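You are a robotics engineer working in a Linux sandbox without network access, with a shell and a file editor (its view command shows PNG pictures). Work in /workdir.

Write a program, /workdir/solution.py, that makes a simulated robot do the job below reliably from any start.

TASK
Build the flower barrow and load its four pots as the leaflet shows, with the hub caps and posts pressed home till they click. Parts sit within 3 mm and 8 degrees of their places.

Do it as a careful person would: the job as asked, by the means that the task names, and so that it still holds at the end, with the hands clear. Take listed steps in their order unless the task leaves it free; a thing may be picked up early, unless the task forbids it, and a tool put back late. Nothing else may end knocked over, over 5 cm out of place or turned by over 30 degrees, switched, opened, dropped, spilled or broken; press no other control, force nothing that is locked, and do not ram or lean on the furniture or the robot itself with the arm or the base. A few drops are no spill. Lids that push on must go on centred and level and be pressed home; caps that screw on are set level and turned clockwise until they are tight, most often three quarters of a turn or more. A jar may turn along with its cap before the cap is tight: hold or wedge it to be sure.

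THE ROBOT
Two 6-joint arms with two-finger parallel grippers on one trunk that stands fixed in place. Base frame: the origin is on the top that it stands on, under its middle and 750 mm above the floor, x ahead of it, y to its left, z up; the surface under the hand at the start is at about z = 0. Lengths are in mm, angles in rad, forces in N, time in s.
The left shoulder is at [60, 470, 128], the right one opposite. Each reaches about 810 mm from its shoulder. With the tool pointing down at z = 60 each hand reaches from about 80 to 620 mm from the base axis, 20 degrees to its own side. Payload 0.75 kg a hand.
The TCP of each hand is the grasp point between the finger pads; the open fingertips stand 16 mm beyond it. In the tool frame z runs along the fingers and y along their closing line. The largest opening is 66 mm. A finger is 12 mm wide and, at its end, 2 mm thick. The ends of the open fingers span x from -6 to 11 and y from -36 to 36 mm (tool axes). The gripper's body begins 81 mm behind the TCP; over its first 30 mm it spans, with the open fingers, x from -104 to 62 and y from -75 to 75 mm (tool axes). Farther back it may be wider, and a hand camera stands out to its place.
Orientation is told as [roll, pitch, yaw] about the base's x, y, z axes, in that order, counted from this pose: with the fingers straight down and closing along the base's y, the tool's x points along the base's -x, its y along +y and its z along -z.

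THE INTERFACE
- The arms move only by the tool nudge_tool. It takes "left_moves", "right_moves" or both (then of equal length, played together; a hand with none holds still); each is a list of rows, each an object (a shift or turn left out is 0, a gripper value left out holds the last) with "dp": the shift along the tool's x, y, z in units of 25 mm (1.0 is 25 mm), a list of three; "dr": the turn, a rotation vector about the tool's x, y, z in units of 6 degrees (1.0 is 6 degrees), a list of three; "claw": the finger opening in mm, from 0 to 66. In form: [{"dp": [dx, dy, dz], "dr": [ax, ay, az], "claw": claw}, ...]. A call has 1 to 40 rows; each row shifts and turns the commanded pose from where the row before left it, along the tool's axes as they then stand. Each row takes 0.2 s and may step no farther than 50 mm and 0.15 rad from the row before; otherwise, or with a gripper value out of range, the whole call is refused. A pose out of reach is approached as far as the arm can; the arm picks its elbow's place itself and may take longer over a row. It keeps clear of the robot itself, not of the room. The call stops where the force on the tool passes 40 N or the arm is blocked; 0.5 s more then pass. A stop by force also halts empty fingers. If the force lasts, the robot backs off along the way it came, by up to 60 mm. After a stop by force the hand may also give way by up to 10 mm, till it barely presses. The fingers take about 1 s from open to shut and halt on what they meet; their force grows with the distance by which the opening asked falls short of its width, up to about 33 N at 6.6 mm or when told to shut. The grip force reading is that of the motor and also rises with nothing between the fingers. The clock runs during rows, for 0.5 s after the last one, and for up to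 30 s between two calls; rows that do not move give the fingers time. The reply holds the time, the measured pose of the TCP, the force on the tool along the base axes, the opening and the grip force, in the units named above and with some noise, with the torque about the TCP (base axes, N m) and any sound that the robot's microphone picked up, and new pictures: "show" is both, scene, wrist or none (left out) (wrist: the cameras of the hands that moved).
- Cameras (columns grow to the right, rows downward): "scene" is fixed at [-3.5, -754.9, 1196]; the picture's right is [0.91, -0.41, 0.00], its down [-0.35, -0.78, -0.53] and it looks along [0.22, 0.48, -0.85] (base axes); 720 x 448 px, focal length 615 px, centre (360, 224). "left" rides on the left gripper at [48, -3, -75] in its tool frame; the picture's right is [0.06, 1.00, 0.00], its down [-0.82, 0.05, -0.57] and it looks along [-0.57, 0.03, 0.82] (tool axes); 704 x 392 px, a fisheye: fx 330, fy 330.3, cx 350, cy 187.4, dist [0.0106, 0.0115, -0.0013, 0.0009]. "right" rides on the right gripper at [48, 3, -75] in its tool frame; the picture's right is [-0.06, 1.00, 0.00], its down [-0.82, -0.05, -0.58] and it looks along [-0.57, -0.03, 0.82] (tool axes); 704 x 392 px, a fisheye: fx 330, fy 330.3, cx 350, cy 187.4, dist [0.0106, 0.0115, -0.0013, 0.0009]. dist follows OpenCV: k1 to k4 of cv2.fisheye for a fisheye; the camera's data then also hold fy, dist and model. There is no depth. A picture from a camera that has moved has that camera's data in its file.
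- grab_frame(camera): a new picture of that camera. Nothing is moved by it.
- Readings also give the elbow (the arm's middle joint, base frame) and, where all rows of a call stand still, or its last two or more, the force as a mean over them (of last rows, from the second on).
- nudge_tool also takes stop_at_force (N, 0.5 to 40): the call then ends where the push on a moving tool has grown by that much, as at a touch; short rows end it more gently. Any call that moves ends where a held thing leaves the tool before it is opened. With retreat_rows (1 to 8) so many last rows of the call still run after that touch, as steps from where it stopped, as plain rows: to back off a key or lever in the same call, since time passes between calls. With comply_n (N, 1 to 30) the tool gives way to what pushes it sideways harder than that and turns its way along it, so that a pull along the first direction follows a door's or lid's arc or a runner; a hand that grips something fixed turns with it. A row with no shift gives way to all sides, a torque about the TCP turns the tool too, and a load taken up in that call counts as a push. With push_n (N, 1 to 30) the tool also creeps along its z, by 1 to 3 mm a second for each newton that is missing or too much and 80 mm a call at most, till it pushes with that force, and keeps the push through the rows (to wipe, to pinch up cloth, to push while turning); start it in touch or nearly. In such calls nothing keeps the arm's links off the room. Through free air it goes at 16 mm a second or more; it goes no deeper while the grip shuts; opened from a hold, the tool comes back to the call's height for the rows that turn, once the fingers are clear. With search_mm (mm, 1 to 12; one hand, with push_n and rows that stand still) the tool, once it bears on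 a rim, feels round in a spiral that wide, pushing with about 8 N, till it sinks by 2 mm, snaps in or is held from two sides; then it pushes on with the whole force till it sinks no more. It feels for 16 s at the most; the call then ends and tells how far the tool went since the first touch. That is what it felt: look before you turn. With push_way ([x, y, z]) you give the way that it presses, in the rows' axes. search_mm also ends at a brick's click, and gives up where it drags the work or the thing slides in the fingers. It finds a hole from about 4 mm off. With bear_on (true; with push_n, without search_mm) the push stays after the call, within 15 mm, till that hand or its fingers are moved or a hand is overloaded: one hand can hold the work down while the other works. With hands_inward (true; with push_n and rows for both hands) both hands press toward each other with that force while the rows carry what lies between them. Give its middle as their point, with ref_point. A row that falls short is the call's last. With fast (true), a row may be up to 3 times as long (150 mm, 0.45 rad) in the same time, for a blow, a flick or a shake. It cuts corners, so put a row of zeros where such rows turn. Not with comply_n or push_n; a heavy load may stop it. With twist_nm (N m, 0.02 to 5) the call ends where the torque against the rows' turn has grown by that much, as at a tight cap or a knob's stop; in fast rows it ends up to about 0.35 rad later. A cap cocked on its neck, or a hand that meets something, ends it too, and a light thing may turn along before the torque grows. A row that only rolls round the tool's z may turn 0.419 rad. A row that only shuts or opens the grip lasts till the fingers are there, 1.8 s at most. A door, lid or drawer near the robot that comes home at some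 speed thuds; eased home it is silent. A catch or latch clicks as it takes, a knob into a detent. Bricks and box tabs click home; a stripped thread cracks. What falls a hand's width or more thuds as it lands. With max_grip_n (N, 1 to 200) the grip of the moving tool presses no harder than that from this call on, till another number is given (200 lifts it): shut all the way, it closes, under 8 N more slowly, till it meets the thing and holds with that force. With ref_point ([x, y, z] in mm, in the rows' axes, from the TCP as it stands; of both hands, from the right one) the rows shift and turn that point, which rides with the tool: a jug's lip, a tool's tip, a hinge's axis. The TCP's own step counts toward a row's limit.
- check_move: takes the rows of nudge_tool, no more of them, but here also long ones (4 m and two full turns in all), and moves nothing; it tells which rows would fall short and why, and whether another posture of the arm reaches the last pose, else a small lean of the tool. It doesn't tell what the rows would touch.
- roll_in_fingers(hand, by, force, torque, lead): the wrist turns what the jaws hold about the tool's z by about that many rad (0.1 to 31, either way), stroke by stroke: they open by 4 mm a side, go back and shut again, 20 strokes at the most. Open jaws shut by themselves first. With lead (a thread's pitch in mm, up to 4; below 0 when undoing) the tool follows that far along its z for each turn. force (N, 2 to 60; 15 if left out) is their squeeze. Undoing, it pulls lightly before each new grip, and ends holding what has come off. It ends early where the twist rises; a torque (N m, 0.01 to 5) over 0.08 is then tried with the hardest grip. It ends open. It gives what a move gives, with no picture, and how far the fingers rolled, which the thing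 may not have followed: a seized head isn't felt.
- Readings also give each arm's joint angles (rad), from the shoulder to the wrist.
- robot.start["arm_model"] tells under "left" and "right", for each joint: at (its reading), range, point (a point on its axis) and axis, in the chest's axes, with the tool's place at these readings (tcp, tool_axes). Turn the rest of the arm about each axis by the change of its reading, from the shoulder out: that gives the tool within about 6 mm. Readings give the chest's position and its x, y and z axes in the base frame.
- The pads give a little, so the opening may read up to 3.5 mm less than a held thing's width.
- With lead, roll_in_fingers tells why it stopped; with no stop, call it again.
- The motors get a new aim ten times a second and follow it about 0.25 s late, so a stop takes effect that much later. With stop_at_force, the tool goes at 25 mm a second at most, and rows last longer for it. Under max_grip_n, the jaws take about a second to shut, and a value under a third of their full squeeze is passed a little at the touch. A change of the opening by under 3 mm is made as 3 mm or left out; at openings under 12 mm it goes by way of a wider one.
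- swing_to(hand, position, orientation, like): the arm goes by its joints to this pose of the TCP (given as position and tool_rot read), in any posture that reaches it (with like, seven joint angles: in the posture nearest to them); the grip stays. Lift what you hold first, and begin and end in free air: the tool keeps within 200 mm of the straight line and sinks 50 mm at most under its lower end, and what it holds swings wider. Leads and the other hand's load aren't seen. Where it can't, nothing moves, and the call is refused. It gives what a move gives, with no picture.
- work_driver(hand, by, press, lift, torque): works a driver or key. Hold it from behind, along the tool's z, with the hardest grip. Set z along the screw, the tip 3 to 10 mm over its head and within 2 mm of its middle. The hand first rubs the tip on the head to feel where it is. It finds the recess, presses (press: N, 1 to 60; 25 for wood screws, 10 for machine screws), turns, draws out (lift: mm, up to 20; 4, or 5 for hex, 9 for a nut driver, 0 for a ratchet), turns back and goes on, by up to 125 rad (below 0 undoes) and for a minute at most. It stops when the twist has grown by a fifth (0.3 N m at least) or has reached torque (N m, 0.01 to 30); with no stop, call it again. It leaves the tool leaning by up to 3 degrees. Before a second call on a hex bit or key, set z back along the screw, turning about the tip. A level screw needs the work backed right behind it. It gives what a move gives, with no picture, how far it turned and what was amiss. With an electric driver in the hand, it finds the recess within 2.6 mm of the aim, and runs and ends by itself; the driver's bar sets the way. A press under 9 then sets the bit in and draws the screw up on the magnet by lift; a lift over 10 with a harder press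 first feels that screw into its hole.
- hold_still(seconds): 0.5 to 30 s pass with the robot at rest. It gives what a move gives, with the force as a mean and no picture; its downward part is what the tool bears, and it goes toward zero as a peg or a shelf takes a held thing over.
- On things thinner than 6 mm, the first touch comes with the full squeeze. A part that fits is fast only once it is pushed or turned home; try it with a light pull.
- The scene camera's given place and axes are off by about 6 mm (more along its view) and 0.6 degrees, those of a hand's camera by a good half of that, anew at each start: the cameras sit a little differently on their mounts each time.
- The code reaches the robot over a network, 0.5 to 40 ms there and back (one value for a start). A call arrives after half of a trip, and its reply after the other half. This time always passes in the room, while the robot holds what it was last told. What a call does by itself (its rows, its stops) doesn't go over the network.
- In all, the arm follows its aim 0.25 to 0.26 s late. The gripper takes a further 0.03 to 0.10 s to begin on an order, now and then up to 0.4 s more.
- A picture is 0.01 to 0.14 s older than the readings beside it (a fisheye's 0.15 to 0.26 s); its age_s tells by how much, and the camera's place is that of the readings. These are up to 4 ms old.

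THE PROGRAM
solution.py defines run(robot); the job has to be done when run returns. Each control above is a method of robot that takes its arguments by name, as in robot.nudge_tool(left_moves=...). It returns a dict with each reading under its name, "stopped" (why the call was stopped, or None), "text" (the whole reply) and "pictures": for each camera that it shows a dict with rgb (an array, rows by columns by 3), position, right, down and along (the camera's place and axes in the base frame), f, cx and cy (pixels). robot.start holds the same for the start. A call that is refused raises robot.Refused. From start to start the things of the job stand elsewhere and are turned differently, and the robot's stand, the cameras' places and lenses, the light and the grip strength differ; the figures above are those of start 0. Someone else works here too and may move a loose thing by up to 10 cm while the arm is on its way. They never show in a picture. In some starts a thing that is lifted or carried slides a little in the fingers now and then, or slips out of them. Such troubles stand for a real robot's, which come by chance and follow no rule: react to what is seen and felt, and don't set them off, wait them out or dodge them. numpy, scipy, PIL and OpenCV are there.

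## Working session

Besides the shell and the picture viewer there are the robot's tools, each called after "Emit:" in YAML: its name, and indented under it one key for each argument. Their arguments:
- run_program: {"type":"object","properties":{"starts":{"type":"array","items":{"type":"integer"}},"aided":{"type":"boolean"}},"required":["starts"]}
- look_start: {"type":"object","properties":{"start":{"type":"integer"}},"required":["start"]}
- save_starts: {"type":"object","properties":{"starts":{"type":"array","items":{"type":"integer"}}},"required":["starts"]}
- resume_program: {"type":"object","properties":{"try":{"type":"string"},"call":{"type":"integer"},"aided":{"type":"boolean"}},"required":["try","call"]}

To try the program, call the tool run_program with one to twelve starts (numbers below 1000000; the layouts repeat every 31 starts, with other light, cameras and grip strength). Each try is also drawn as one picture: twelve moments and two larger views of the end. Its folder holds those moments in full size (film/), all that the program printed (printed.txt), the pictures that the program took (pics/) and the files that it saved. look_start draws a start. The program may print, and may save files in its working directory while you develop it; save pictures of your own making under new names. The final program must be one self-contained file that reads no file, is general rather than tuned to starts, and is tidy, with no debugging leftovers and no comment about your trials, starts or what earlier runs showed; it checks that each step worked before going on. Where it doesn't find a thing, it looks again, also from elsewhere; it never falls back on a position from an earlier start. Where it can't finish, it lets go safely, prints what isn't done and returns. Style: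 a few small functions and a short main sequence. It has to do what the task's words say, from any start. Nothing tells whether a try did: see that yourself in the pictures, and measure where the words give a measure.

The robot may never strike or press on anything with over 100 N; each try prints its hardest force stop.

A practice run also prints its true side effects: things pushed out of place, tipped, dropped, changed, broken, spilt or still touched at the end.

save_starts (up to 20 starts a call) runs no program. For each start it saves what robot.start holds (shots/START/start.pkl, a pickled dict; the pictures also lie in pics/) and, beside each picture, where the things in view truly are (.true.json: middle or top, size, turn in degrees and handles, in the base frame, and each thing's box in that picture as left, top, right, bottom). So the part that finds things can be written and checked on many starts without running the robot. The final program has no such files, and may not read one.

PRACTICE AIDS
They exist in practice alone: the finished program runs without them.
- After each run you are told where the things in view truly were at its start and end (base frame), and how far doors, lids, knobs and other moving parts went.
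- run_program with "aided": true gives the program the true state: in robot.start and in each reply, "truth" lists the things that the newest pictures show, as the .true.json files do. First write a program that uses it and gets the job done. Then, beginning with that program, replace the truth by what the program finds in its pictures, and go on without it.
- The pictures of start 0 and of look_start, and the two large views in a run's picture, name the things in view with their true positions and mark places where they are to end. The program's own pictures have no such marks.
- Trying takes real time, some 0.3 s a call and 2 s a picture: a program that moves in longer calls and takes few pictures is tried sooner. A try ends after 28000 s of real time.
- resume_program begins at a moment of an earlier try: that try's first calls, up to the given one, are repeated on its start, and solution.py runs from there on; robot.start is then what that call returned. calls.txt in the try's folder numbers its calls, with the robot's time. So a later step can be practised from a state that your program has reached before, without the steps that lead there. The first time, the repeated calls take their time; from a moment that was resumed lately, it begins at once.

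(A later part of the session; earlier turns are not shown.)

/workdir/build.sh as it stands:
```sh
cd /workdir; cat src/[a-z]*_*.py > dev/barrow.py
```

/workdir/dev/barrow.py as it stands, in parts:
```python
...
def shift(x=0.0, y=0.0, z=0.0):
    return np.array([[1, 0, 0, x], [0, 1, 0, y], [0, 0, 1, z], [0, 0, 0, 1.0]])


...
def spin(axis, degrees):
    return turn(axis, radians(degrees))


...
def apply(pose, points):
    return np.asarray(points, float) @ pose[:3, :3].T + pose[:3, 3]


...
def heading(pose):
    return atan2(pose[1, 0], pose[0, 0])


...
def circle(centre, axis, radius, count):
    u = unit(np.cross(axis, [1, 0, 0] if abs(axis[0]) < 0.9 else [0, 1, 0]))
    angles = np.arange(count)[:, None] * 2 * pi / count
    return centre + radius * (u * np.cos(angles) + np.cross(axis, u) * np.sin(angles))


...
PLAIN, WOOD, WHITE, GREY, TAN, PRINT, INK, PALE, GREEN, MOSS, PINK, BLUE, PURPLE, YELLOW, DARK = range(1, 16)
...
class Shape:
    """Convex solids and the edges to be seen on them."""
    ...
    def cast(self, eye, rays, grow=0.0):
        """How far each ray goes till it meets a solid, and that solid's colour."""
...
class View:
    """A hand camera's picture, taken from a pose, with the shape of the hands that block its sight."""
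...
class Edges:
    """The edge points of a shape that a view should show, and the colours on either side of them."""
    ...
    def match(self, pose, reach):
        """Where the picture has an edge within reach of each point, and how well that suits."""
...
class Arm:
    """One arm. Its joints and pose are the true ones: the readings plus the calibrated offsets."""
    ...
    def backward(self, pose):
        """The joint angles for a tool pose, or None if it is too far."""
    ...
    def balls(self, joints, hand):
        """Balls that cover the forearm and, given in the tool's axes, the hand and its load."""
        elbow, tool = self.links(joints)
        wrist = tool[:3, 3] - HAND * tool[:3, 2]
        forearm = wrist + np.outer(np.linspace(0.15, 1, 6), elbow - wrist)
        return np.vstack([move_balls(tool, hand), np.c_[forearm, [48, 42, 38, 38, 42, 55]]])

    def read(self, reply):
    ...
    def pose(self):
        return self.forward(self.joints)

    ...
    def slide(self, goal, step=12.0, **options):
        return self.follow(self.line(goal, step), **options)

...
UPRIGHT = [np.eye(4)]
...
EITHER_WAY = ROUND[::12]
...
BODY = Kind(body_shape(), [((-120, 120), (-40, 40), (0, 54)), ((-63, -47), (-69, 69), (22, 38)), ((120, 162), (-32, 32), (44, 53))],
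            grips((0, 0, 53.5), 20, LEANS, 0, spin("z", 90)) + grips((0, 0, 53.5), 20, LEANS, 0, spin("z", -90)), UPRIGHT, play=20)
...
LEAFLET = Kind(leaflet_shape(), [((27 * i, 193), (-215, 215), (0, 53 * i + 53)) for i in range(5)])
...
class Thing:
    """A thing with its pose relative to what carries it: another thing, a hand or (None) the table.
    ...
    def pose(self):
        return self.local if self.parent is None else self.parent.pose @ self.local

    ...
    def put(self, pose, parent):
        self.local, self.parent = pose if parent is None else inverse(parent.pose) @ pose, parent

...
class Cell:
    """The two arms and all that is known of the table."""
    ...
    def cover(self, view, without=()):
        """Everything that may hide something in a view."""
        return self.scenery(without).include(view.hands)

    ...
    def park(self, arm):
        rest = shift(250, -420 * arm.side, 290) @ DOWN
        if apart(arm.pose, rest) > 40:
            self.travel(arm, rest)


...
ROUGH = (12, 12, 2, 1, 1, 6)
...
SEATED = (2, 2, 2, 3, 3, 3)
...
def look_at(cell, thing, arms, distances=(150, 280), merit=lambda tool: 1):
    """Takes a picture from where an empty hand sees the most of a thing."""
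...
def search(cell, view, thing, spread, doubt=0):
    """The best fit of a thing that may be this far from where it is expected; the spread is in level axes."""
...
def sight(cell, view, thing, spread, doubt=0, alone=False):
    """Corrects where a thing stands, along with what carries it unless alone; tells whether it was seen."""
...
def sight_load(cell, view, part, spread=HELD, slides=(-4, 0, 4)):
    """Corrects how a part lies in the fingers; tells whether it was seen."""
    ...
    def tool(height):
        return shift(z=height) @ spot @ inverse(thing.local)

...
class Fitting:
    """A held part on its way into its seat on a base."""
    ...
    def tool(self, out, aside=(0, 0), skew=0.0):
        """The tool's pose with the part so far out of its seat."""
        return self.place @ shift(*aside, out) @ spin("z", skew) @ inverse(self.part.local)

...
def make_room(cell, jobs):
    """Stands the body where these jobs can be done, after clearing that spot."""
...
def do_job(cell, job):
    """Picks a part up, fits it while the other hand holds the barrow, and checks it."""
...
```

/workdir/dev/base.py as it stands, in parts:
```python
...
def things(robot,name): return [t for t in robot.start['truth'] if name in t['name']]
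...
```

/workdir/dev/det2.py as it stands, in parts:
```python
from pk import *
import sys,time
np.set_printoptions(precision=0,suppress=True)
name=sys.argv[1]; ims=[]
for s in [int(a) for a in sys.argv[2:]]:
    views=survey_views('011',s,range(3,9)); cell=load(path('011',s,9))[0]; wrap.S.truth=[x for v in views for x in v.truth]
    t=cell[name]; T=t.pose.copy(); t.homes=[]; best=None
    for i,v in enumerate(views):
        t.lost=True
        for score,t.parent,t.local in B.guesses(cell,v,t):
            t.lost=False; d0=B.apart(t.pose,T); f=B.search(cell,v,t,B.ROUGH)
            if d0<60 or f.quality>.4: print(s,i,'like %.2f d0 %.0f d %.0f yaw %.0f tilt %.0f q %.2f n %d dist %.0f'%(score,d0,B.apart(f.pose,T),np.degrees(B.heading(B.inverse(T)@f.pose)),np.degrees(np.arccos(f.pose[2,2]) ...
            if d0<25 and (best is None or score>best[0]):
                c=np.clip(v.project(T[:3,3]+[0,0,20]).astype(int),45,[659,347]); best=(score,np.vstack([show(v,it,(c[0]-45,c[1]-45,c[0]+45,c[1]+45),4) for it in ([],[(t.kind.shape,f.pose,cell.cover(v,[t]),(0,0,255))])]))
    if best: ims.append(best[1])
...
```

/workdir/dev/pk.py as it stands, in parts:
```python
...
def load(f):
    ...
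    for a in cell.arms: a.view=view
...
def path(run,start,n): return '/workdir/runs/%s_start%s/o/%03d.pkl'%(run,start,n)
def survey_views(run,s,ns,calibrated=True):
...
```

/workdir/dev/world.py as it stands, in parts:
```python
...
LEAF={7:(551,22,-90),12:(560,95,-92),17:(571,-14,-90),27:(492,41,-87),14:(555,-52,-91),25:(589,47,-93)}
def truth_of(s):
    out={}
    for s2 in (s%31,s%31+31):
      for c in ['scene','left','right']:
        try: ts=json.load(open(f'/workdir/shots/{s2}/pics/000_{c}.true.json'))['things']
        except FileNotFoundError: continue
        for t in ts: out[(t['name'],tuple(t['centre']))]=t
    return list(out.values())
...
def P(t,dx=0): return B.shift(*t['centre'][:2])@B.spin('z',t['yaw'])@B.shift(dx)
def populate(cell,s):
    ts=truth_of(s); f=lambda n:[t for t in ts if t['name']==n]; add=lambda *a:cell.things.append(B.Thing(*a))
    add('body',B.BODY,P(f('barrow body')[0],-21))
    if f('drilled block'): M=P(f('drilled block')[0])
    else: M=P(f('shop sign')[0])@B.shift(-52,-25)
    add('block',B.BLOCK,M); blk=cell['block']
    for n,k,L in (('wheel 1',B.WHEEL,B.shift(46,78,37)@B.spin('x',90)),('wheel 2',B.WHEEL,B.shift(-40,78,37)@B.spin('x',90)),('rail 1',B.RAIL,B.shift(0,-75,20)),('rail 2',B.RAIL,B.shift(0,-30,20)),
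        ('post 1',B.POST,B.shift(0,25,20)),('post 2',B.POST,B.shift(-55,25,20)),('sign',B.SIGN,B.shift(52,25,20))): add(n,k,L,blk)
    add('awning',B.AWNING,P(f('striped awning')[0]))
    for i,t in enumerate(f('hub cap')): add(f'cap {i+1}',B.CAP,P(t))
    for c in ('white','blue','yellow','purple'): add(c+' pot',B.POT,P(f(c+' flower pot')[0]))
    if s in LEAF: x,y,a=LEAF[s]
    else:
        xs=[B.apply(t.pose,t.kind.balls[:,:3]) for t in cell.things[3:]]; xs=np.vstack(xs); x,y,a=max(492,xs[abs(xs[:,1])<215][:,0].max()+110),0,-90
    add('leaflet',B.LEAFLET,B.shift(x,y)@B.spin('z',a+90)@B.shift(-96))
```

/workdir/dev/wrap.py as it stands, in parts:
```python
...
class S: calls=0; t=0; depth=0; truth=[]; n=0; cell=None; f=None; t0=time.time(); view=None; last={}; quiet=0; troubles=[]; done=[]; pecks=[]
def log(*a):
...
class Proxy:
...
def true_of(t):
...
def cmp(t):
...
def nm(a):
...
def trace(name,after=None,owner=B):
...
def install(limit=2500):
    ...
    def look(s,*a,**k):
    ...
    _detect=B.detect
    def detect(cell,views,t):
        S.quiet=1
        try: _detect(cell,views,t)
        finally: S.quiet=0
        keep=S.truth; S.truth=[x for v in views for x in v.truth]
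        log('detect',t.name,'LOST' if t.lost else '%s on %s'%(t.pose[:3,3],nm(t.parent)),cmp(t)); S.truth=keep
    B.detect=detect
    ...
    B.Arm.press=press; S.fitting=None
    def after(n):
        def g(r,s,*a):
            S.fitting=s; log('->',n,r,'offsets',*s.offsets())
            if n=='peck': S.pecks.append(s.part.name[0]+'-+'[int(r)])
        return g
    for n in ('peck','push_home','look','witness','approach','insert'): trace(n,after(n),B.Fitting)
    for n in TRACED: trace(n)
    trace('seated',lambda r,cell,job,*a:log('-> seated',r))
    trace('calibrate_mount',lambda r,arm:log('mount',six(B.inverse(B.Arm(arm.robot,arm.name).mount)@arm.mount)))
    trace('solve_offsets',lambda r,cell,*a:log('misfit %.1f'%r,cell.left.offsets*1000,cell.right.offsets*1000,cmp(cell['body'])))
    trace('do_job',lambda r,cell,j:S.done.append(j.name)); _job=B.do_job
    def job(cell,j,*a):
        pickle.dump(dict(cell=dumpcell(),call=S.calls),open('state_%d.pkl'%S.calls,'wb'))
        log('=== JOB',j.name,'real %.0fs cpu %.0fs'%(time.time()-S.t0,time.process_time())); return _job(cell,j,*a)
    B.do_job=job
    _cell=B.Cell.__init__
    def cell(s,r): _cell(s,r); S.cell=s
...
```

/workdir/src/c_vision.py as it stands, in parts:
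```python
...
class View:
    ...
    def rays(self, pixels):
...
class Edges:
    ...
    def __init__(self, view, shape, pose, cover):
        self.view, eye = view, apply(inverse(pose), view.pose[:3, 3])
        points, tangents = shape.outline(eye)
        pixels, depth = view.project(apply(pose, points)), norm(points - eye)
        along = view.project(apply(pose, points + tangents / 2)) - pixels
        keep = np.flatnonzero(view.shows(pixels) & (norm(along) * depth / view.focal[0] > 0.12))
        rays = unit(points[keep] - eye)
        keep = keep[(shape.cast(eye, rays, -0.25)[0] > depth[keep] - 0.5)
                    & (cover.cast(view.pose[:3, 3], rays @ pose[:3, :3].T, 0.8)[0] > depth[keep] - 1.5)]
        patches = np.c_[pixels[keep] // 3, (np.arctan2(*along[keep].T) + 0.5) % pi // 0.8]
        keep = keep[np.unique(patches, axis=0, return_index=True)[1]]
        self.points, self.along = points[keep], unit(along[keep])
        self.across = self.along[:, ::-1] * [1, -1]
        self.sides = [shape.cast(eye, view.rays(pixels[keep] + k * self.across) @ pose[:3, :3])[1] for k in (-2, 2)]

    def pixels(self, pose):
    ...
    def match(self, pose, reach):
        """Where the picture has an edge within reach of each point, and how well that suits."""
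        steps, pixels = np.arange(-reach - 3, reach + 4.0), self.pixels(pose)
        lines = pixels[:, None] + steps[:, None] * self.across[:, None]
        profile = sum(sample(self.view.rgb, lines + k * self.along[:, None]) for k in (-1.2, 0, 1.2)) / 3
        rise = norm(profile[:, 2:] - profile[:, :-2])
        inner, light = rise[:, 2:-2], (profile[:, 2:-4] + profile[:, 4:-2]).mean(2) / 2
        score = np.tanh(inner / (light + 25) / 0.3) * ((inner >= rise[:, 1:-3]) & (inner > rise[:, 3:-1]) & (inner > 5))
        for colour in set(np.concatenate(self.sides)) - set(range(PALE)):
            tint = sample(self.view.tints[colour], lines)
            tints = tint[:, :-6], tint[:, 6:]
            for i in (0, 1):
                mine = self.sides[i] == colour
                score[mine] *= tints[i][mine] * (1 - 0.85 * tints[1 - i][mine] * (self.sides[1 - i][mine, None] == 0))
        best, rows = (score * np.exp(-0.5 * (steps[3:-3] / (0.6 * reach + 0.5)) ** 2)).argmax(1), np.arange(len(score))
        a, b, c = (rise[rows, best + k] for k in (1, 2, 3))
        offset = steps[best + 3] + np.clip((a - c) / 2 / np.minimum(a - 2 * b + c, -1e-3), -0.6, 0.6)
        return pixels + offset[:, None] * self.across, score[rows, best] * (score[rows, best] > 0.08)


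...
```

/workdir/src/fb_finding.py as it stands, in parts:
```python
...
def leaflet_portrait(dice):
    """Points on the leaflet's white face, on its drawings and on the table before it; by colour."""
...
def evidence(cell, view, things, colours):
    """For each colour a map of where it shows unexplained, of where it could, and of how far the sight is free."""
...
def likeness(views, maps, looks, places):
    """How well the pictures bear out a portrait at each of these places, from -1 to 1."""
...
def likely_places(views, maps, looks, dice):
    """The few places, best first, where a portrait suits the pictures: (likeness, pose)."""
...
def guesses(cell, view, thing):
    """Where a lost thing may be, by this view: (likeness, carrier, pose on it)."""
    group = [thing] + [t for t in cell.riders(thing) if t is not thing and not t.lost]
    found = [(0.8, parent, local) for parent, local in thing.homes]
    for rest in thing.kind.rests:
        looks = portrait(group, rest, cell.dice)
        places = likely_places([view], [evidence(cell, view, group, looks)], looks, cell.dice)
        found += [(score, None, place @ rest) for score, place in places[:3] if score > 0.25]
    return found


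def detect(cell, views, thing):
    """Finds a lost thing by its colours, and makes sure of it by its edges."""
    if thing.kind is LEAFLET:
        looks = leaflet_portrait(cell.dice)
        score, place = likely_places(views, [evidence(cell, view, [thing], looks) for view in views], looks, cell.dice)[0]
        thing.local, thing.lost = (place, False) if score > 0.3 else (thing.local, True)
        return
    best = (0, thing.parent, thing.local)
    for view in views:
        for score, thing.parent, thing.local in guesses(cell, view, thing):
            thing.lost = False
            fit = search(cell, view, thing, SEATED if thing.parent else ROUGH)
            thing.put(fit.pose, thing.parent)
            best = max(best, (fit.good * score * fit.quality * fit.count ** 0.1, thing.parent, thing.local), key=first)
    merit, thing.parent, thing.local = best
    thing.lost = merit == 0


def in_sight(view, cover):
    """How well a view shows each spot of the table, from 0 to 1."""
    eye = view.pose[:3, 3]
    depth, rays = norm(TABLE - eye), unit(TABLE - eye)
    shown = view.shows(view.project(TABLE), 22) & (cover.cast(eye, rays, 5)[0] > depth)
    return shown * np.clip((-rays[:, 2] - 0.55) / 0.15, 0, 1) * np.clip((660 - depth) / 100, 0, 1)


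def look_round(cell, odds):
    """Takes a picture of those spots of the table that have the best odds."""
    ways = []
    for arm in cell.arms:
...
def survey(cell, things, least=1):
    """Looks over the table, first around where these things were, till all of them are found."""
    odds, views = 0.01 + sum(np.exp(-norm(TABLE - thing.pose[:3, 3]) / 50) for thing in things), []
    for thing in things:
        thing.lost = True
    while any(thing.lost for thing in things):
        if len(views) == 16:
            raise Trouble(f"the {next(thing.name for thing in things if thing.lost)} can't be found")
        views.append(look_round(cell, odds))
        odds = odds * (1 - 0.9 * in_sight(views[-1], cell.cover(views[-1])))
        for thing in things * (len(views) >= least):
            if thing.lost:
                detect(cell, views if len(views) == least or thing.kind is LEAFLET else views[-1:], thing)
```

View /workdir/v/a.png

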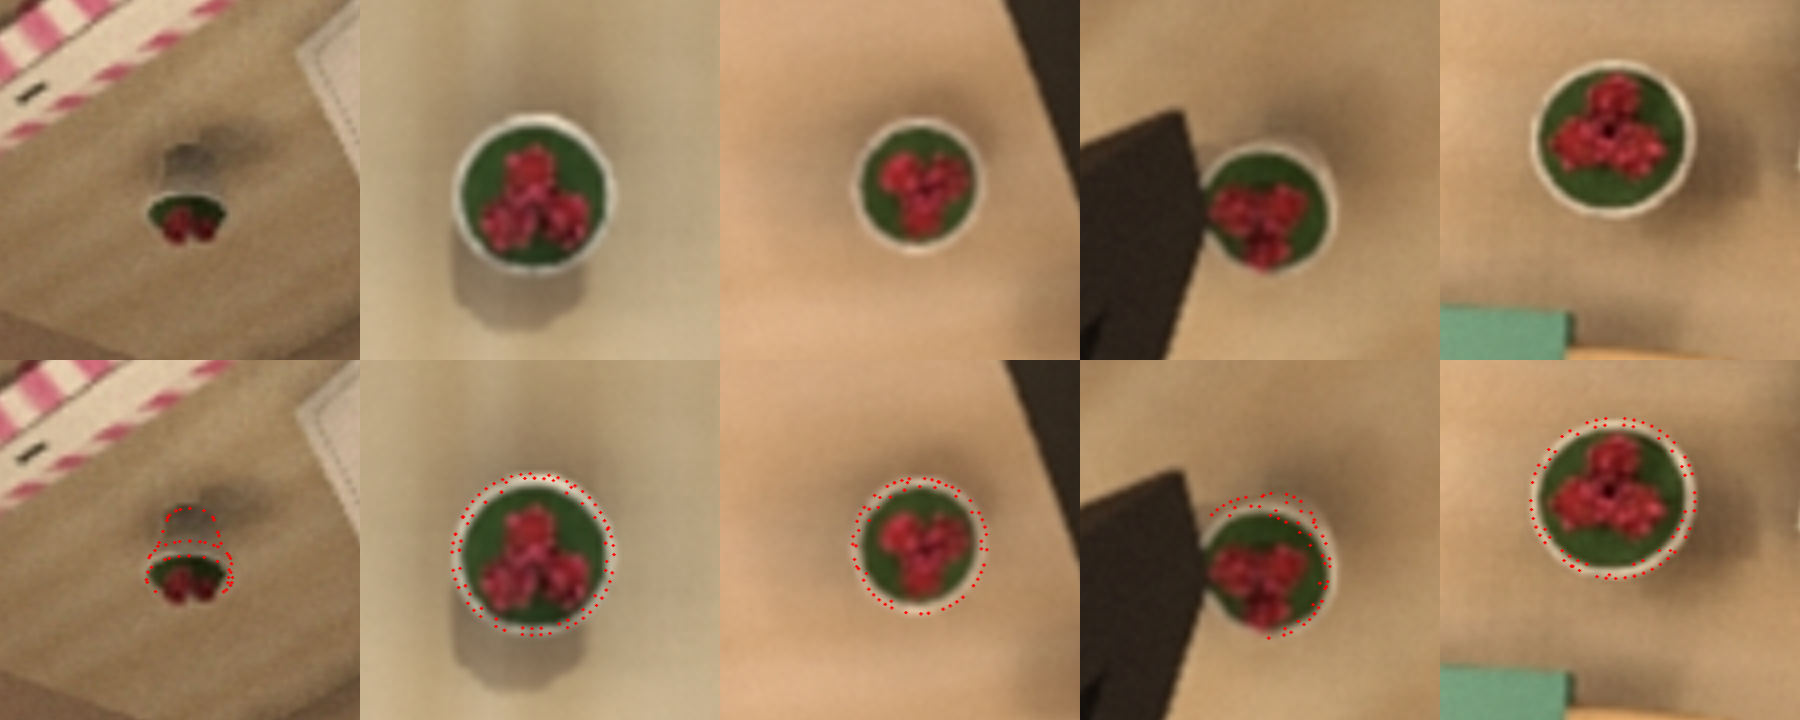

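```bash
cd /workdir && python - <<'E'
def sub(f,a,b,n=1):
    s=open(f).read(); assert a in s,(f,a); open(f,'w').write(s.replace(a,b,n))
f='src/c_vision.py'
sub(f,'''        self.sides = [shape.cast(eye, view.rays(pixels[keep] + k * self.across) @ pose[:3, :3])[1] for k in (-2, 2)]
''','''        beside = [shape.cast(eye, view.rays(pixels[keep] + k * self.across) @ pose[:3, :3])[1] for k in (-1.8, 1.8, -3.8, 3.8)]
        self.sides = np.where(np.equal(beside[:2], beside[2:]), beside[:2], PLAIN)
''')
sub(f,"set(np.concatenate(self.sides)) - set(range(PALE))","set(self.sides.flat) - set(range(GREEN))")
f='src/fb_finding.py'
sub(f,'''        found += [(score, None, place @ rest) for score, place in places[:3] if score > 0.25]
''','''        turns = EITHER_WAY if thing.kind is BODY else UPRIGHT
        found += [(score, None, place @ s @ rest) for (score, place), s in product(places[:3], turns) if score > 0.25]
''')
E
sh build.sh; cd dev; sed -i 's/if d0<60 or f.quality>.4: print/if score>.5 and d0<60 or f.quality>.4: print/' det2.py; python det2.py 'white pot' 0 8 11 | awk 'NR%3==1'; python det2.py 'yellow pot' 6 11 19 29| awk 'NR%3==1';  python det2.py 'purple pot' 7 21| awk 'NR%3==1'
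cat > leaf.py <<'E'
from pk import *
import sys
np.set_printoptions(precision=0,suppress=True)
for s in (0,4,6,7,8,10,11,14,16,19,21,29):
    views=survey_views('011',s,range(3,9)); cell=load(path('011',s,9))[0]; wrap.S.truth=[x for v in views for x in v.truth]
    t=cell['leaflet']; looks=B.leaflet_portrait(cell.dice); maps=[B.evidence(cell,v,[t],looks) for v in views]
    c=B.likely_places(views,maps,looks,cell.dice); t.local=c[0][1]; p=np.array([[*t.local[:2,3],B.heading(t.local)]])
    print(s,'%.2f'%c[0][0],t.local[:2,3],'%.0f'%np.degrees(p[0,2]),wrap.cmp(t),['%.2f'%B.likeness(views,maps,{k:v},p)[0] for k,v in looks.items()])
E
python leaf.py
```

```text
0 0 like 0.26 d0 312 d 311 yaw 18 tilt 0 q 0.67 n 8 dist 726
0 1 like 0.61 d0 7 d 7 yaw 95 tilt 1 q 0.62 n 39 dist 513
0 1 like 0.75 d0 38 d 37 yaw 105 tilt 71 q 0.47 n 27 dist 513
0 3 like 0.33 d0 311 d 311 yaw 135 tilt 1 q 0.92 n 33 dist 809
0 3 like 0.48 d0 293 d 290 yaw 64 tilt 71 q 0.54 n 14 dist 809
0 5 like 0.71 d0 8 d 10 yaw -36 tilt 0 q 0.69 n 35 dist 687
0 5 like 0.71 d0 39 d 37 yaw 102 tilt 71 q 0.55 n 33 dist 687
8 0 like 0.56 d0 172 d 175 yaw 164 tilt 71 q 0.56 n 19 dist 539
8 1 like 0.75 d0 3 d 7 yaw -58 tilt 0 q 0.44 n 28 dist 456
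8 1 like 0.81 d0 41 d 40 yaw 84 tilt 71 q 0.42 n 31 dist 456
8 4 like 0.76 d0 2 d 2 yaw 100 tilt 0 q 0.47 n 28 dist 455
8 4 like 0.74 d0 41 d 39 yaw -17 tilt 71 q 0.29 n 20 dist 455
11 0 like 0.50 d0 372 d 366 yaw -48 tilt 71 q 0.53 n 17 dist 440
11 2 like 0.76 d0 3 d 4 yaw 124 tilt 0 q 0.54 n 29 dist 428
11 2 like 0.74 d0 37 d 37 yaw 111 tilt 71 q 0.45 n 22 dist 428
11 3 like 0.78 d0 4 d 7 yaw 108 tilt 0 q 0.55 n 24 dist 493
11 3 like 0.76 d0 46 d 42 yaw 53 tilt 71 q 0.46 n 21 dist 493
6 1 like 0.57 d0 4 d 4 yaw -83 tilt 0 q 0.39 n 26 dist 405
6 3 like 0.29 d0 330 d 334 yaw 157 tilt 71 q 0.57 n 8 dist 585
6 4 like 0.25 d0 6 d 6 yaw 150 tilt 0 q 0.54 n 14 dist 436
11 0 like 0.40 d0 3 d 4 yaw 0 tilt 0 q 0.48 n 23 dist 437
11 2 like 0.41 d0 4 d 4 yaw 130 tilt 0 q 0.41 n 27 dist 470
19 1 like 0.37 d0 6 d 5 yaw 75 tilt 0 q 0.69 n 29 dist 593
19 2 like 0.48 d0 5 d 6 yaw -97 tilt 0 q 0.54 n 35 dist 486
19 3 like 0.40 d0 25 d 15 yaw 94 tilt 71 q 0.50 n 22 dist 785
19 5 like 0.37 d0 3 d 3 yaw -13 tilt 1 q 0.69 n 37 dist 641
29 2 like 0.64 d0 5 d 4 yaw 111 tilt 0 q 0.70 n 31 dist 433
29 3 like 0.25 d0 137 d 137 yaw -89 tilt 71 q 0.85 n 11 dist 596
29 4 like 0.41 d0 4 d 3 yaw 7 tilt 0 q 0.45 n 27 dist 498
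7 0 like 0.28 d0 123 d 124 yaw -101 tilt 0 q 0.57 n 8 dist 708
7 2 like 0.33 d0 337 d 331 yaw -98 tilt 71 q 0.80 n 8 dist 970
7 4 like 0.79 d0 3 d 3 yaw 97 tilt 0 q 0.39 n 29 dist 380
21 2 like 0.33 d0 21 d 15 yaw -103 tilt 71 q 0.53 n 16 dist 714
0 0.35 [529.  -4.] 3  [est-true [ 7. -1. -1.] yaw -1.3 tilt 0.0/0] ['0.53', '0.74', '0.03']
4 0.36 [ 515. -119.] -2  ['0.53', '0.78', '0.04']
6 0.30 [527. -44.] 0  ['0.46', '0.56', '0.04']
7 0.29 [402.  35.] 5  [est-true [ 6.  3. -1.] yaw 2.1 tilt 0.0/0] ['0.60', '0.67', '-0.15']
8 0.33 [474. -41.] -3  [est-true [ 5. -0. -1.] yaw -2.3 tilt 0.0/0] ['0.43', '0.63', '0.14']
10 0.32 [488.  88.] -3  [est-true [-1.  4. -1.] yaw -2.5 tilt 0.0/0] ['0.49', '0.66', '0.04']
11 0.25 [451.  35.] -0  [est-true [-3. -0. -1.] yaw -1.2 tilt 0.0/0] ['0.43', '0.48', '-0.01']
14 0.27 [466. -53.] 0  [est-true [ 7. -1. -1.] yaw 1.0 tilt 0.0/0] ['0.54', '0.70', '-0.14']
16 0.26 [454. -11.] 0  [est-true [-7. -9. -1.] yaw -1.5 tilt 0.0/0] ['0.55', '0.19', '-0.01']
19 0.29 [522. -42.] 0  ['0.39', '0.54', '0.10']
21 0.26 [507.  21.] -6  ['0.51', '0.58', '-0.10']
29 0.32 [491. -13.] 7  [est-true [ 3.  8. -1.] yaw -1.7 tilt 0.0/0] ['0.44', '0.51', '0.12']
```

```bash
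cd /workdir && python - <<'E'
f='src/fb_finding.py'
s=open(f).read()
a=s.index('def detect('); b=s.index('def in_sight(')
s=s[:a]+'''def detect(cell, views, thing):
    """Puts a thing where its colours and edges suit these views best; gives the share of its edges that are seen there."""
    best = (0.2, 0, thing.parent, thing.local)
    for view in views:
        for score, thing.parent, thing.local in guesses(cell, view, thing):
            thing.lost = False
            fit = search(cell, view, thing, SEATED if thing.parent else ROUGH)
            thing.put(fit.pose, thing.parent)
            merit = score * fit.quality * fit.count ** 0.1 * (fit.count >= 14)
            best = max(best, (merit, fit.quality, thing.parent, thing.local), key=first)
    _, quality, thing.parent, thing.local = best
    return quality


def find(cell, views, thing):
    """Seeks a lost thing in these views and, in doubt, takes a closer look."""
    if thing.kind is LEAFLET:
        looks = leaflet_portrait(cell.dice)
        score, place = likely_places(views, [evidence(cell, view, [thing], looks) for view in views], looks, cell.dice)[0]
        thing.local, thing.lost = (place, False) if score > 0.14 else (thing.local, True)
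        return
    quality = detect(cell, views, thing)
    thing.lost = True
    if 0 < quality < 0.72:
        quality = detect(cell, [look_at(cell, thing, cell.arms, (190, 330))], thing)
    thing.lost = quality < 0.5


'''+s[b:]
s=s.replace("                detect(cell, views if len(views)","                find(cell, views if len(views)")
open(f,'w').write(s)
f='dev/wrap.py'
s=open(f).read()
s=s.replace("        try: _detect(cell,views,t)\n","        try: q=_detect(cell,views,t)\n").replace("""'LOST' if t.lost else '%s on %s'%(t.pose[:3,3],nm(t.parent)),cmp(t)); S.truth=keep""","""'q %.2f %s on %s'%(q,t.pose[:3,3],nm(t.parent)),cmp(t)); S.truth=keep; return q""")
s=s.replace("    trace('seated',","    trace('find',lambda r,cell,views,t:log('->','LOST' if t.lost else 'found',t.pose[:3,3],cmp(t)))\n    trace('seated',")
open(f,'w').write(s)
E
sh build.sh; cd dev; cat > refit.py <<'E'
"""re-run the logged sightings of a run with the present code, carrying the hold from look to look"""
from pk import *
import sys,re,collections
res=collections.defaultdict(list); run=sys.argv[1]; watch=sys.argv[2:]
for dd in sorted(glob.glob(f'/workdir/runs/{run}_start*')):
    n=0; cnt=collections.Counter(); hold={}
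    for l in open(dd+'/log.txt'):
        m=re.search(r'LOOK #(\d+)',l)
        if m: n=int(m[1])
        m=re.search(r'(search|sight_load) (.*) q (\S+) n (\d+)',l)
        if not m or n<21: continue
        k=m[1]+' '+m[2]; cnt[k]+=1; w=any(x in dd[-7:]+k for x in watch)
        if cnt[k]>(12 if w else 3): continue
        c,arm,v,d=load(dd+'/o/%03d.pkl'%n); t=c[m[2]]
        if m[1]=='search': f=B.search(c,v,t,B.LOOSE)
        else:
            _bf=B.best_fit; got=[]; B.best_fit=lambda *a:got.append(_bf(*a)) or got[-1]
            t.local=hold.get(k,t.local); B.sight_load(c,v,t); B.best_fit=_bf; f=got[0]; hold[k]=t.local
        res[k.rstrip(' 12')].append([float(m[3]),f.quality,int(m[4]),f.count])
        if w:
            b=c['body']; B.sight(c,v,b,B.LOOSE); rb=wrap.true_of(b); rt=wrap.true_of(t)
            if rb and rt: print(dd[-7:],n,k,'q %.2f n %d'%(f.quality,f.count),'rel err in body axes',((rt[0]-rt[1]['centre'])-(rb[0]-rb[1]['centre']))@b.pose[:3,:3])
        elif f.quality<min(.6,float(m[3])-.1): print(dd[-7:],n,k,m[3],'->','%.2f'%f.quality,f.count)
np.set_printoptions(precision=2,suppress=True)
for k,v in sorted(res.items()): print('%-22s'%k,len(v),np.mean(v,0),np.min(v,0))
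E
python refit.py 011 'start0sight_load' 'sight_load rail'
```

```text
_start0 22 search wheel 1 0.70 -> 0.57 53
_start0 24 sight_load wheel 1 q 0.87 n 76 rel err in body axes [ 0.  -0.3  1. ]
_start0 25 sight_load wheel 1 q 0.78 n 66 rel err in body axes [-0.5  0.6  0.8]
_start0 26 sight_load wheel 1 q 0.75 n 61 rel err in body axes [0.2 0.3 0.3]
_start0 27 sight_load wheel 1 q 0.76 n 62 rel err in body axes [-0.2  0.5  0.9]
_start0 28 sight_load wheel 1 q 0.66 n 54 rel err in body axes [-0.2 -1.6 -1.1]
_start0 29 sight_load wheel 1 q 0.85 n 76 rel err in body axes [0.3 0.3 1. ]
_start0 30 sight_load wheel 1 q 0.70 n 64 rel err in body axes [0.1 1.  1.3]
_start0 31 sight_load wheel 1 q 0.76 n 68 rel err in body axes [0.3 0.4 0.6]
_start0 32 sight_load wheel 1 q 0.66 n 61 rel err in body axes [0.  1.1 0.5]
_start0 33 sight_load wheel 1 q 0.49 n 49 rel err in body axes [0.5 0.  0. ]
_start0 34 sight_load wheel 1 q 0.58 n 51 rel err in body axes [1.7 0.4 2.2]
_start0 35 sight_load wheel 1 q 0.01 n 1 rel err in body axes [ 1.2  0.2 -0.5]
start11 55 sight_load rail 1 q 0.70 n 167 rel err in body axes [-4.5 -0.6  0.9]
start11 56 sight_load rail 1 q 0.73 n 172 rel err in body axes [-4.  -0.7  2.6]
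start11 57 sight_load rail 1 q 0.74 n 166 rel err in body axes [-0.4 -1.  -1.5]
start11 58 sight_load rail 1 q 0.75 n 169 rel err in body axes [-0.8 -1.2 -1.3]
start11 59 sight_load rail 1 q 0.78 n 166 rel err in body axes [ 1.3 -1.1 -0.2]
start11 60 sight_load rail 1 q 0.75 n 155 rel err in body axes [ 0.8 -0.9 -0.5]
start11 61 sight_load rail 1 q 0.76 n 158 rel err in body axes [ 0.7 -1.5 -0.2]
start11 62 sight_load rail 1 q 0.67 n 147 rel err in body axes [ 0.6 -1.4  2.9]
start11 63 sight_load rail 1 q 0.63 n 132 rel err in body axes [ 0.1 -1.   2.7]
start11 64 sight_load rail 1 q 0.15 n 29 rel err in body axes [ 0.  -1.3  4.9]
start11 65 sight_load rail 1 q 0.18 n 35 rel err in body axes [-0.  -1.9  4.3]
start11 66 sight_load rail 1 q 0.21 n 41 rel err in body axes [ 1.  -1.8  4.7]
start14 29 search wheel 2 0.93 -> 0.58 53
start19 22 search white pot 1.00 -> 0.43 46
start29 21 search wheel 1 0.79 -> 0.46 40
start29 23 search body 0.83 -> 0.54 124
start29 24 sight_load wheel 1 0.43 -> 0.28 23
_start4 28 search blue pot 0.90 -> 0.15 15
_start4 47 sight_load rail 1 q 0.72 n 146 rel err in body axes [-1.5 -0.  -4.2]
_start4 48 sight_load rail 1 q 0.73 n 158 rel err in body axes [-2.1 -0.4 -3.9]
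_start4 49 sight_load rail 1 q 0.64 n 128 rel err in body axes [-4.6 -0.8 -0.1]
_start4 50 sight_load rail 1 q 0.72 n 127 rel err in body axes [-4.1 -0.5 -0.2]
_start4 51 sight_load rail 1 q 0.73 n 117 rel err in body axes [-11.6  -0.3  -3.4]
_start4 52 sight_load rail 1 q 0.78 n 111 rel err in body axes [-11.8   0.1  -1.1]
_start4 55 sight_load rail 2 q 0.67 n 97 rel err in body axes [ 2.1  0.4 -2.2]
_start4 56 sight_load rail 2 q 0.69 n 93 rel err in body axes [3.7 0.1 0.6]
_start4 57 sight_load rail 2 q 0.67 n 92 rel err in body axes [0.9 0.2 2.7]
_start4 58 sight_load rail 2 q 0.71 n 100 rel err in body axes [2.  0.1 3.7]
_start4 59 sight_load rail 2 q 0.65 n 97 rel err in body axes [0.5 0.4 4.9]
_start4 60 sight_load rail 2 q 0.68 n 96 rel err in body axes [ 2.  -0.1  4.8]
_start4 61 sight_load rail 2 q 0.71 n 101 rel err in body axes [3.9 0.7 1.6]
_start4 62 sight_load rail 2 q 0.67 n 94 rel err in body axes [ 4.9 -0.7  0.6]
_start4 64 sight_load rail 2 q 0.58 n 84 rel err in body axes [13.9  1.  -0.1]
_start4 66 sight_load rail 2 q 0.20 n 29 rel err in body axes [14.   0.9 -0.4]
_start4 68 sight_load rail 2 q 0.24 n 35 rel err in body axes [13.4  1.8 -0.4]
_start8 21 search post 1 0.76 -> 0.26 22
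search awning          10 [  0.91   0.91 446.8  362.5 ] [  0.76   0.78 170.   152.  ]
search block           19 [ 0.91  0.91 78.47 78.05] [ 0.48  0.49 22.   22.  ]
search blue pot        6 [ 0.79  0.74 99.   78.17] [ 0.44  0.15 52.   15.  ]
search body            31 [  0.84   0.85 249.84 245.55] [ 0.48  0.38 93.   85.  ]
search cap             4 [ 0.21  0.24 22.   18.  ] [0. 0. 0. 0.]
search post            17 [ 0.81  0.78 88.53 71.47] [0. 0. 0. 0.]
search purple pot      8 [ 0.64  0.86 77.88 86.62] [ 0.43  0.77 56.   77.  ]
search rail            4 [  0.76   0.73 322.5  157.5 ] [  0.73   0.66 250.   136.  ]
search sign            6 [  0.95   0.94 131.5   76.67] [  0.9    0.85 103.    60.  ]
search wheel           6 [  0.83   0.7  146.67  61.  ] [  0.7    0.46 119.    40.  ]
search white pot       6 [  0.89   0.79 106.17  81.5 ] [ 0.53  0.43 70.   45.  ]
search yellow pot      6 [  0.9    0.9  111.67  93.17] [ 0.81  0.76 97.   79.  ]
sight_load awning      9 [  0.86   0.85 424.67 376.89] [  0.82   0.82 351.   335.  ]
sight_load blue pot    9 [ 0.83  0.83 91.   82.  ] [ 0.74  0.71 75.   67.  ]
sight_load post        24 [ 0.91  0.87 86.62 85.67] [ 0.82  0.76 78.   71.  ]
sight_load purple pot  6 [ 0.86  0.9  88.33 69.67] [ 0.84  0.81 85.   67.  ]
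sight_load rail        29 [  0.61   0.61 192.76 111.79] [ 0.03  0.15 15.   29.  ]
sight_load sign        9 [ 0.85  0.81 90.44 69.56] [ 0.74  0.7  67.   57.  ]
sight_load wheel       19 [ 0.73  0.66 97.79 59.95] [ 0.12  0.01 21.    1.  ]
sight_load white pot   9 [ 0.8   0.84 84.22 73.89] [ 0.73  0.79 72.   66.  ]
sight_load yellow pot  9 [ 0.84  0.91 85.33 73.33] [ 0.67  0.85 71.   64.  ]
```

```bash
cd /workdir/dev && cat > one.py <<'E'
"""one.py RUN start:n:thing ... -> refit and draw matched (green) / unmatched (red) points"""
from pk import *
import sys
ims=[]
for a in sys.argv[2:]:
    s,n,name=a.split(':'); c,arm,v,d=load(path(sys.argv[1],s,int(n))); t=c[name]
    if t.parent in c.arms:
        _bf=B.best_fit; got=[]; B.best_fit=lambda *a:got.append(_bf(*a)) or got[-1]; B.sight_load(c,v,t); B.best_fit=_bf; f=got[0]
    else:
        if isinstance(t.parent,B.Thing): B.sight(c,v,t.parent,B.LOOSE,10)
        f=B.search(c,v,t,B.LOOSE,10)
    print(a,'q %.2f n %d'%(f.quality,f.count),wrap.cmp(B.Thing('',t.kind,f.pose)))
    e=B.Edges(v,t.kind.shape,f.pose,c.cover(v,[t])); P=e.pixels(f.pose); F,w=e.match(f.pose,2); ok=(abs(((P-F)*e.across).sum(1))<1)&(w>0)
    lo,hi=P.min(0)-15,P.max(0)+15; k=min(480/(hi-lo)[0],640/(hi-lo)[1]); M=np.array([[k,0,-lo[0]*k],[0,k,-lo[1]*k]])
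    im=cv2.warpAffine(v.picture['rgb'][...,::-1],M,(480,640),flags=cv2.INTER_CUBIC)
    for p,o in zip(P,ok): cv2.circle(im,tuple(((p-lo)*k*8).astype(int)),12,(0,255,0) if o else (0,0,255),-1,cv2.LINE_AA,3)
    cv2.putText(im,a,(4,630),0,.6,(255,255,255),1); ims.append(im)
c=min(4,len(ims))
while len(ims)%c: ims.append(ims[0]*0)
cv2.imwrite('/workdir/v/a.png',np.vstack([np.hstack(ims[i:i+c]) for i in range(0,len(ims),c)]))
E
python one.py 011 '14:29:wheel 2' '29:21:wheel 1' '19:22:white pot' '4:28:blue pot' '29:24:wheel 1' '4:47:rail 1' '4:55:rail 2' '11:55:rail 1'
```

```text
14:29:wheel 2 q 0.89 n 78  [est-true [-0.4  1.7 -2.5] yaw 0.1 tilt 89.9/90]
29:21:wheel 1 q 0.80 n 73  [est-true [ 5.5  0.9 -1.4] yaw 0.3 tilt 89.8/90]
19:22:white pot q 0.99 n 106  [est-true [-4.4 -1.2 -1.2] yaw 0.0 tilt 0.5/0]
4:28:blue pot q 0.96 n 96  [est-true [-7.3 -3.3 -0.7] yaw -0.1 tilt 0.3/0]
29:24:wheel 1 q 0.28 n 22  [est-true [  1.1  -0.  -21.8] yaw -0.3 tilt 89.0/90]
4:47:rail 1 q 0.72 n 146  [est-true [-1.5 -0.9 -4.2] yaw 0.1 tilt 0.6/1]
4:55:rail 2 q 0.67 n 97  [est-true [-4.7 -0.8 -2.7] yaw -0.2 tilt 2.9/0]
11:55:rail 1 q 0.70 n 167  [est-true [-2.9 -6.1  1.1] yaw -0.1 tilt 4.6/3]
```

View /workdir/v/a.png

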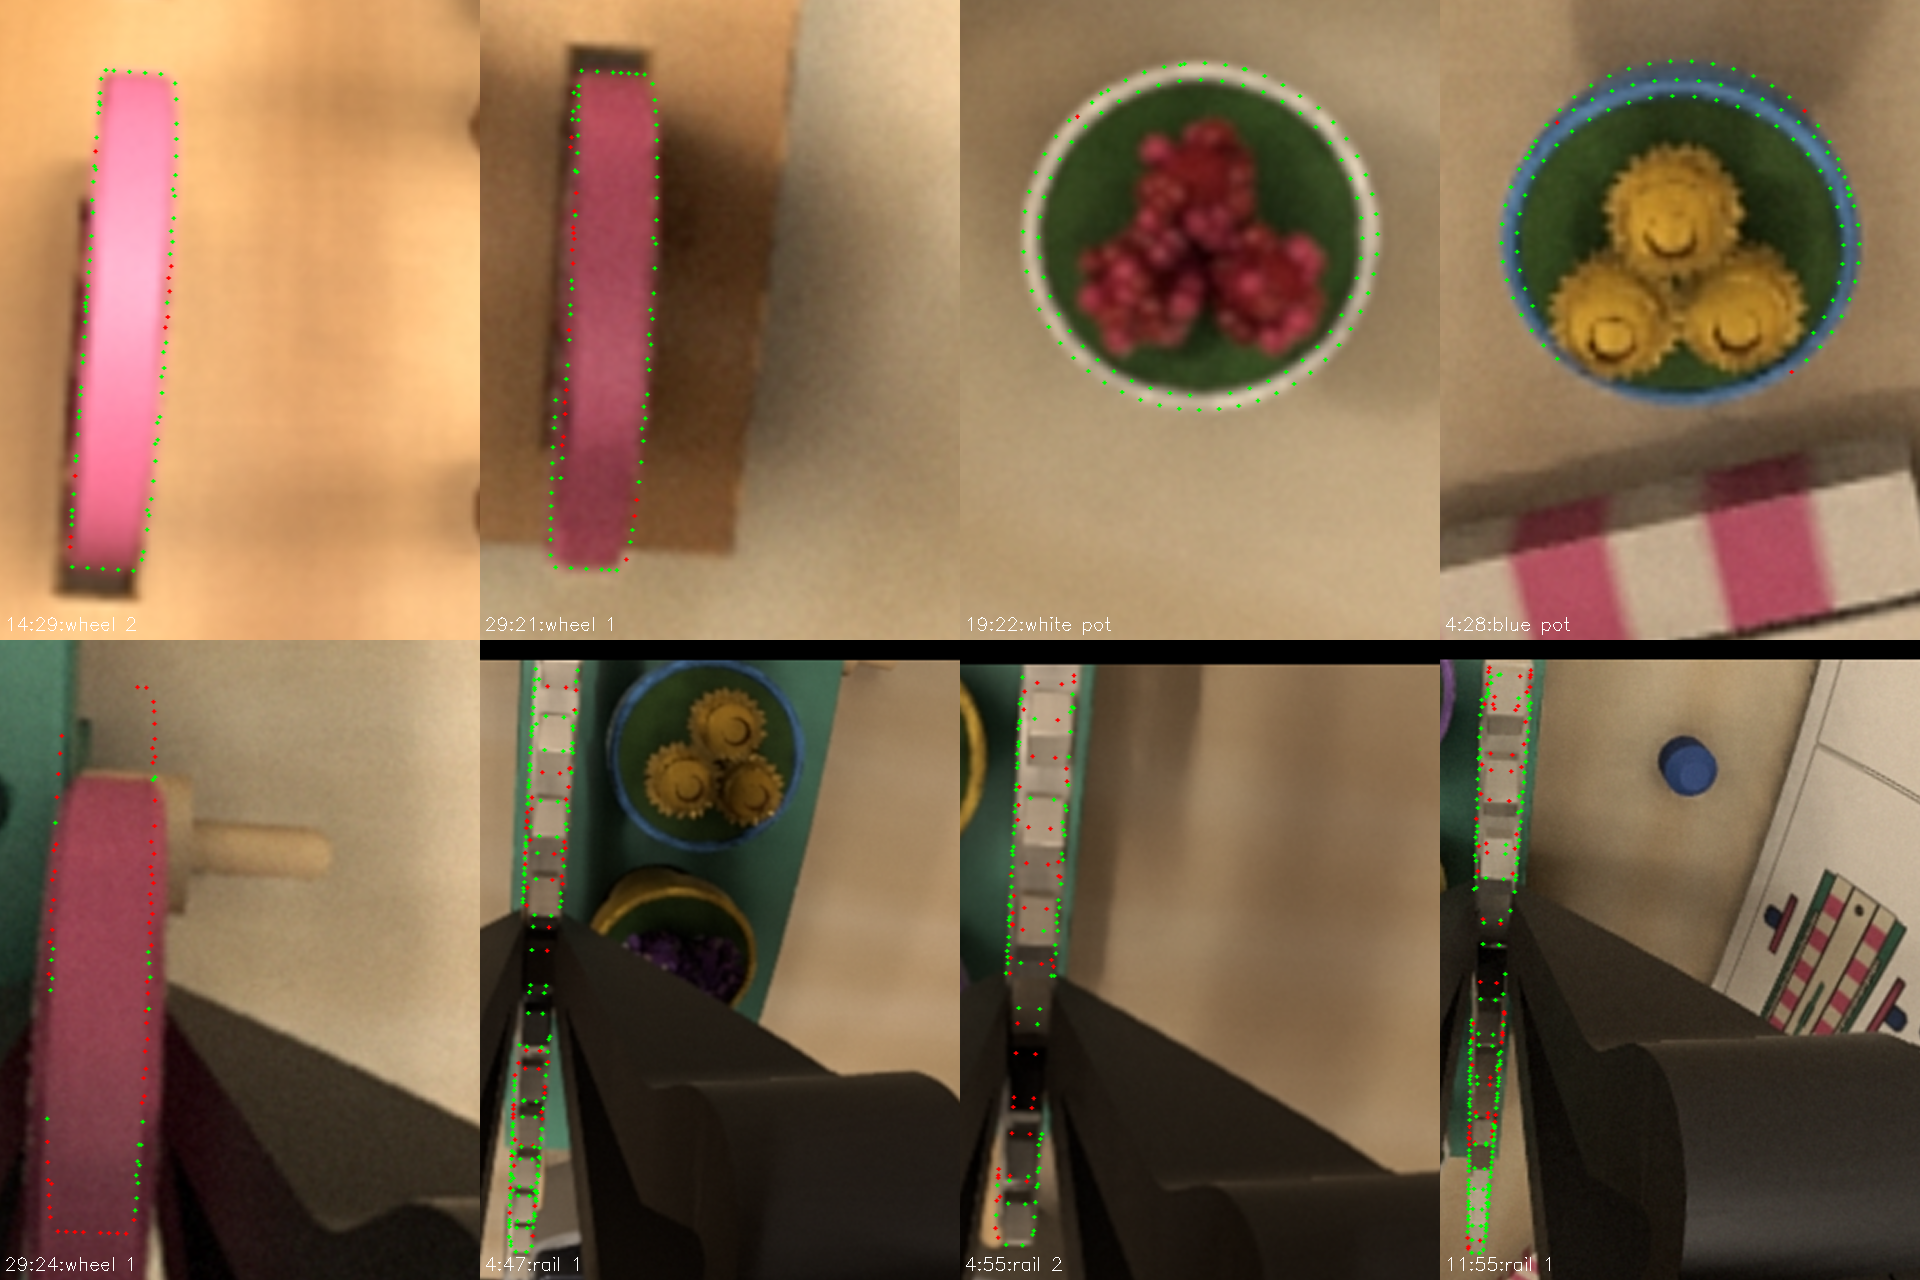

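```bash
cd /workdir/dev && python - <<'E'
s=open('world.py').read()
a=s.index('LEAF='); b=s.index('def truth_of')
s=s[:a]+"LEAF={0:(618,2,-86),7:(492,41,-87),8:(565,-46,-91),10:(585,79,-90),11:(550,35,-89),12:(551,22,-90),14:(555,-52,-91),16:(557,-2,-88),17:(560,95,-92),25:(589,47,-93),27:(571,-14,-90),29:(583,-9,-81),4:(611,-122,-92),6:(623,-44,-90),19:(618,-42,-90),21:(602,11,-96)}\n"+s[b:]
a=s.index('def populate')
s=s[:a]+'''def populate(cell,s):
    ts=truth_of(s); f=lambda n:[t for t in ts if t['name']==n]
    def add(n,P): cell[n].local=P; cell[n].lost=False
    add('body',P(f('barrow body')[0],-21))
    add('block',P(f('drilled block')[0]) if f('drilled block') else P(f('shop sign')[0])@B.shift(-52,-25))
    add('awning',P(f('striped awning')[0]))
    for i,t in enumerate(f('hub cap')): add(f'cap {i+1}',P(t))
    for c in ('white','blue','yellow','purple'): add(c+' pot',P(f(c+' flower pot')[0]))
    cell.things.remove(cell['unseen'])
    if s in LEAF: x,y,a=LEAF[s]
    else:
        xs=np.vstack([B.apply(t.pose,t.kind.balls[:,:3]) for t in cell.things if t.name not in('leaflet','foot','stand')]); x,y,a=max(560,xs[abs(xs[:,1])<215][:,0].max()+120),0,-90
    add('leaflet',B.shift(x,y)@B.spin('z',a+90)@B.shift(-96))
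'''
open('world.py','w').write(s)
E
cat > dry.py <<'E'
import os; os.environ['OMP_NUM_THREADS']='1'; os.environ['OPENBLAS_NUM_THREADS']='1'
import sys,time,pickle,numpy as np,traceback
import barrow as B, world, pk
class R: pass
def follow(s,path,**k):
    s.raw=path[-1].copy(); s.calls+=1; s.rows+=len(path)
def set_claw(s,w,**k): s.claw=w; s.width=w or s.expect
B.Arm.follow=follow; B.Arm.set_claw=set_claw; B.Arm.look=lambda s:s.view; B.Arm.calls=0; B.Arm.rows=0; B.Arm.expect=0; B.Arm.anchor=lambda s:None
for n in ('sight','sight_load'): setattr(B,n,lambda *a,**k:True)
class F: good=False
B.search=lambda *a:F
B.Arm.strained=lambda s,pose,*a:s.backward(pose)
B.Cell.clicks=9
def peck(s):
    for out in (11,7.5,4.5,-4): s.arm.slide(s.tool(s.kind.depth+out))
    return True
B.Fitting.peck=peck
_p=B.take_hold
def pick(cell,arm,part,hold,width):
    arm.expect=width; out.append(arm.name[0].upper()+':'+part.name.replace(' ','')); _p(cell,arm,part,hold,width); arm.expect=0
B.take_hold=pick
_s=B.set_down
def sd(cell,arm,t,spot): out.append('->(%d,%d,%d)'%(*spot[:2,3],np.degrees(B.heading(spot)))); _s(cell,arm,t,spot)
B.set_down=sd
def setup(s):
    r=R(); r.start=pickle.load(open(f'/workdir/shots/{s}/start.pkl','rb')); cell=B.Cell(r); world.populate(cell,s)
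    for a in cell.arms: a.view=B.View(r.start['pictures'][a.name],np.eye(4),B.Shape()); cell.park(a)
    return cell
out=[]
if __name__=='__main__':
  for s in ([int(a) for a in sys.argv[1:]] or range(31)):
    out=[]; t=time.time()
    try:
        cell=setup(s); B.make_room(cell,B.JOBS)
        for j in B.JOBS: B.do_job(cell,j)
        res='OK'
    except B.Trouble as e: res='FAIL '+str(e)+' @'+'>'.join(f.name for f in traceback.extract_tb(e.__traceback__)[1:])
    print(s,'%.0fs'%(time.time()-t),res,' '.join(o for i,o in enumerate(out) if o[0]=='-' or (i+1<len(out) and out[i+1][0]=='-') or o[0]=='L' and o[2:5] not in('whe','rai','pos','sig') or i==len(out)-1),flush=True)
E
timeout 550 python dry.py 0 4 7 8
```

```text
Traceback (most recent call last):
  File "/workdir/dev/dry.py", line 34, in <module>
    cell=setup(s); B.make_room(cell,B.JOBS)
                   ~~~~~~~~~~~^^^^^^^^^^^^^
  File "/workdir/dev/barrow.py", line 1598, in make_room
    carry(cell, body, [spot])
    ~~~~~^^^^^^^^^^^^^^^^^^^^
  File "/workdir/dev/barrow.py", line 1618, in carry
    ways += [(min(take, put) - drawback, arm, hold, width, taken, spun)] * (put >= 0)
            ~~~~~~~~~~~~~~~~~~~~~~~~~~~~~~~~~~~~~~~~~~~~~~~~~~~~~~~~~~~~~^~~~~~~~~~~~
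TypeError: can't multiply sequence by non-int of type 'numpy.bool'
```

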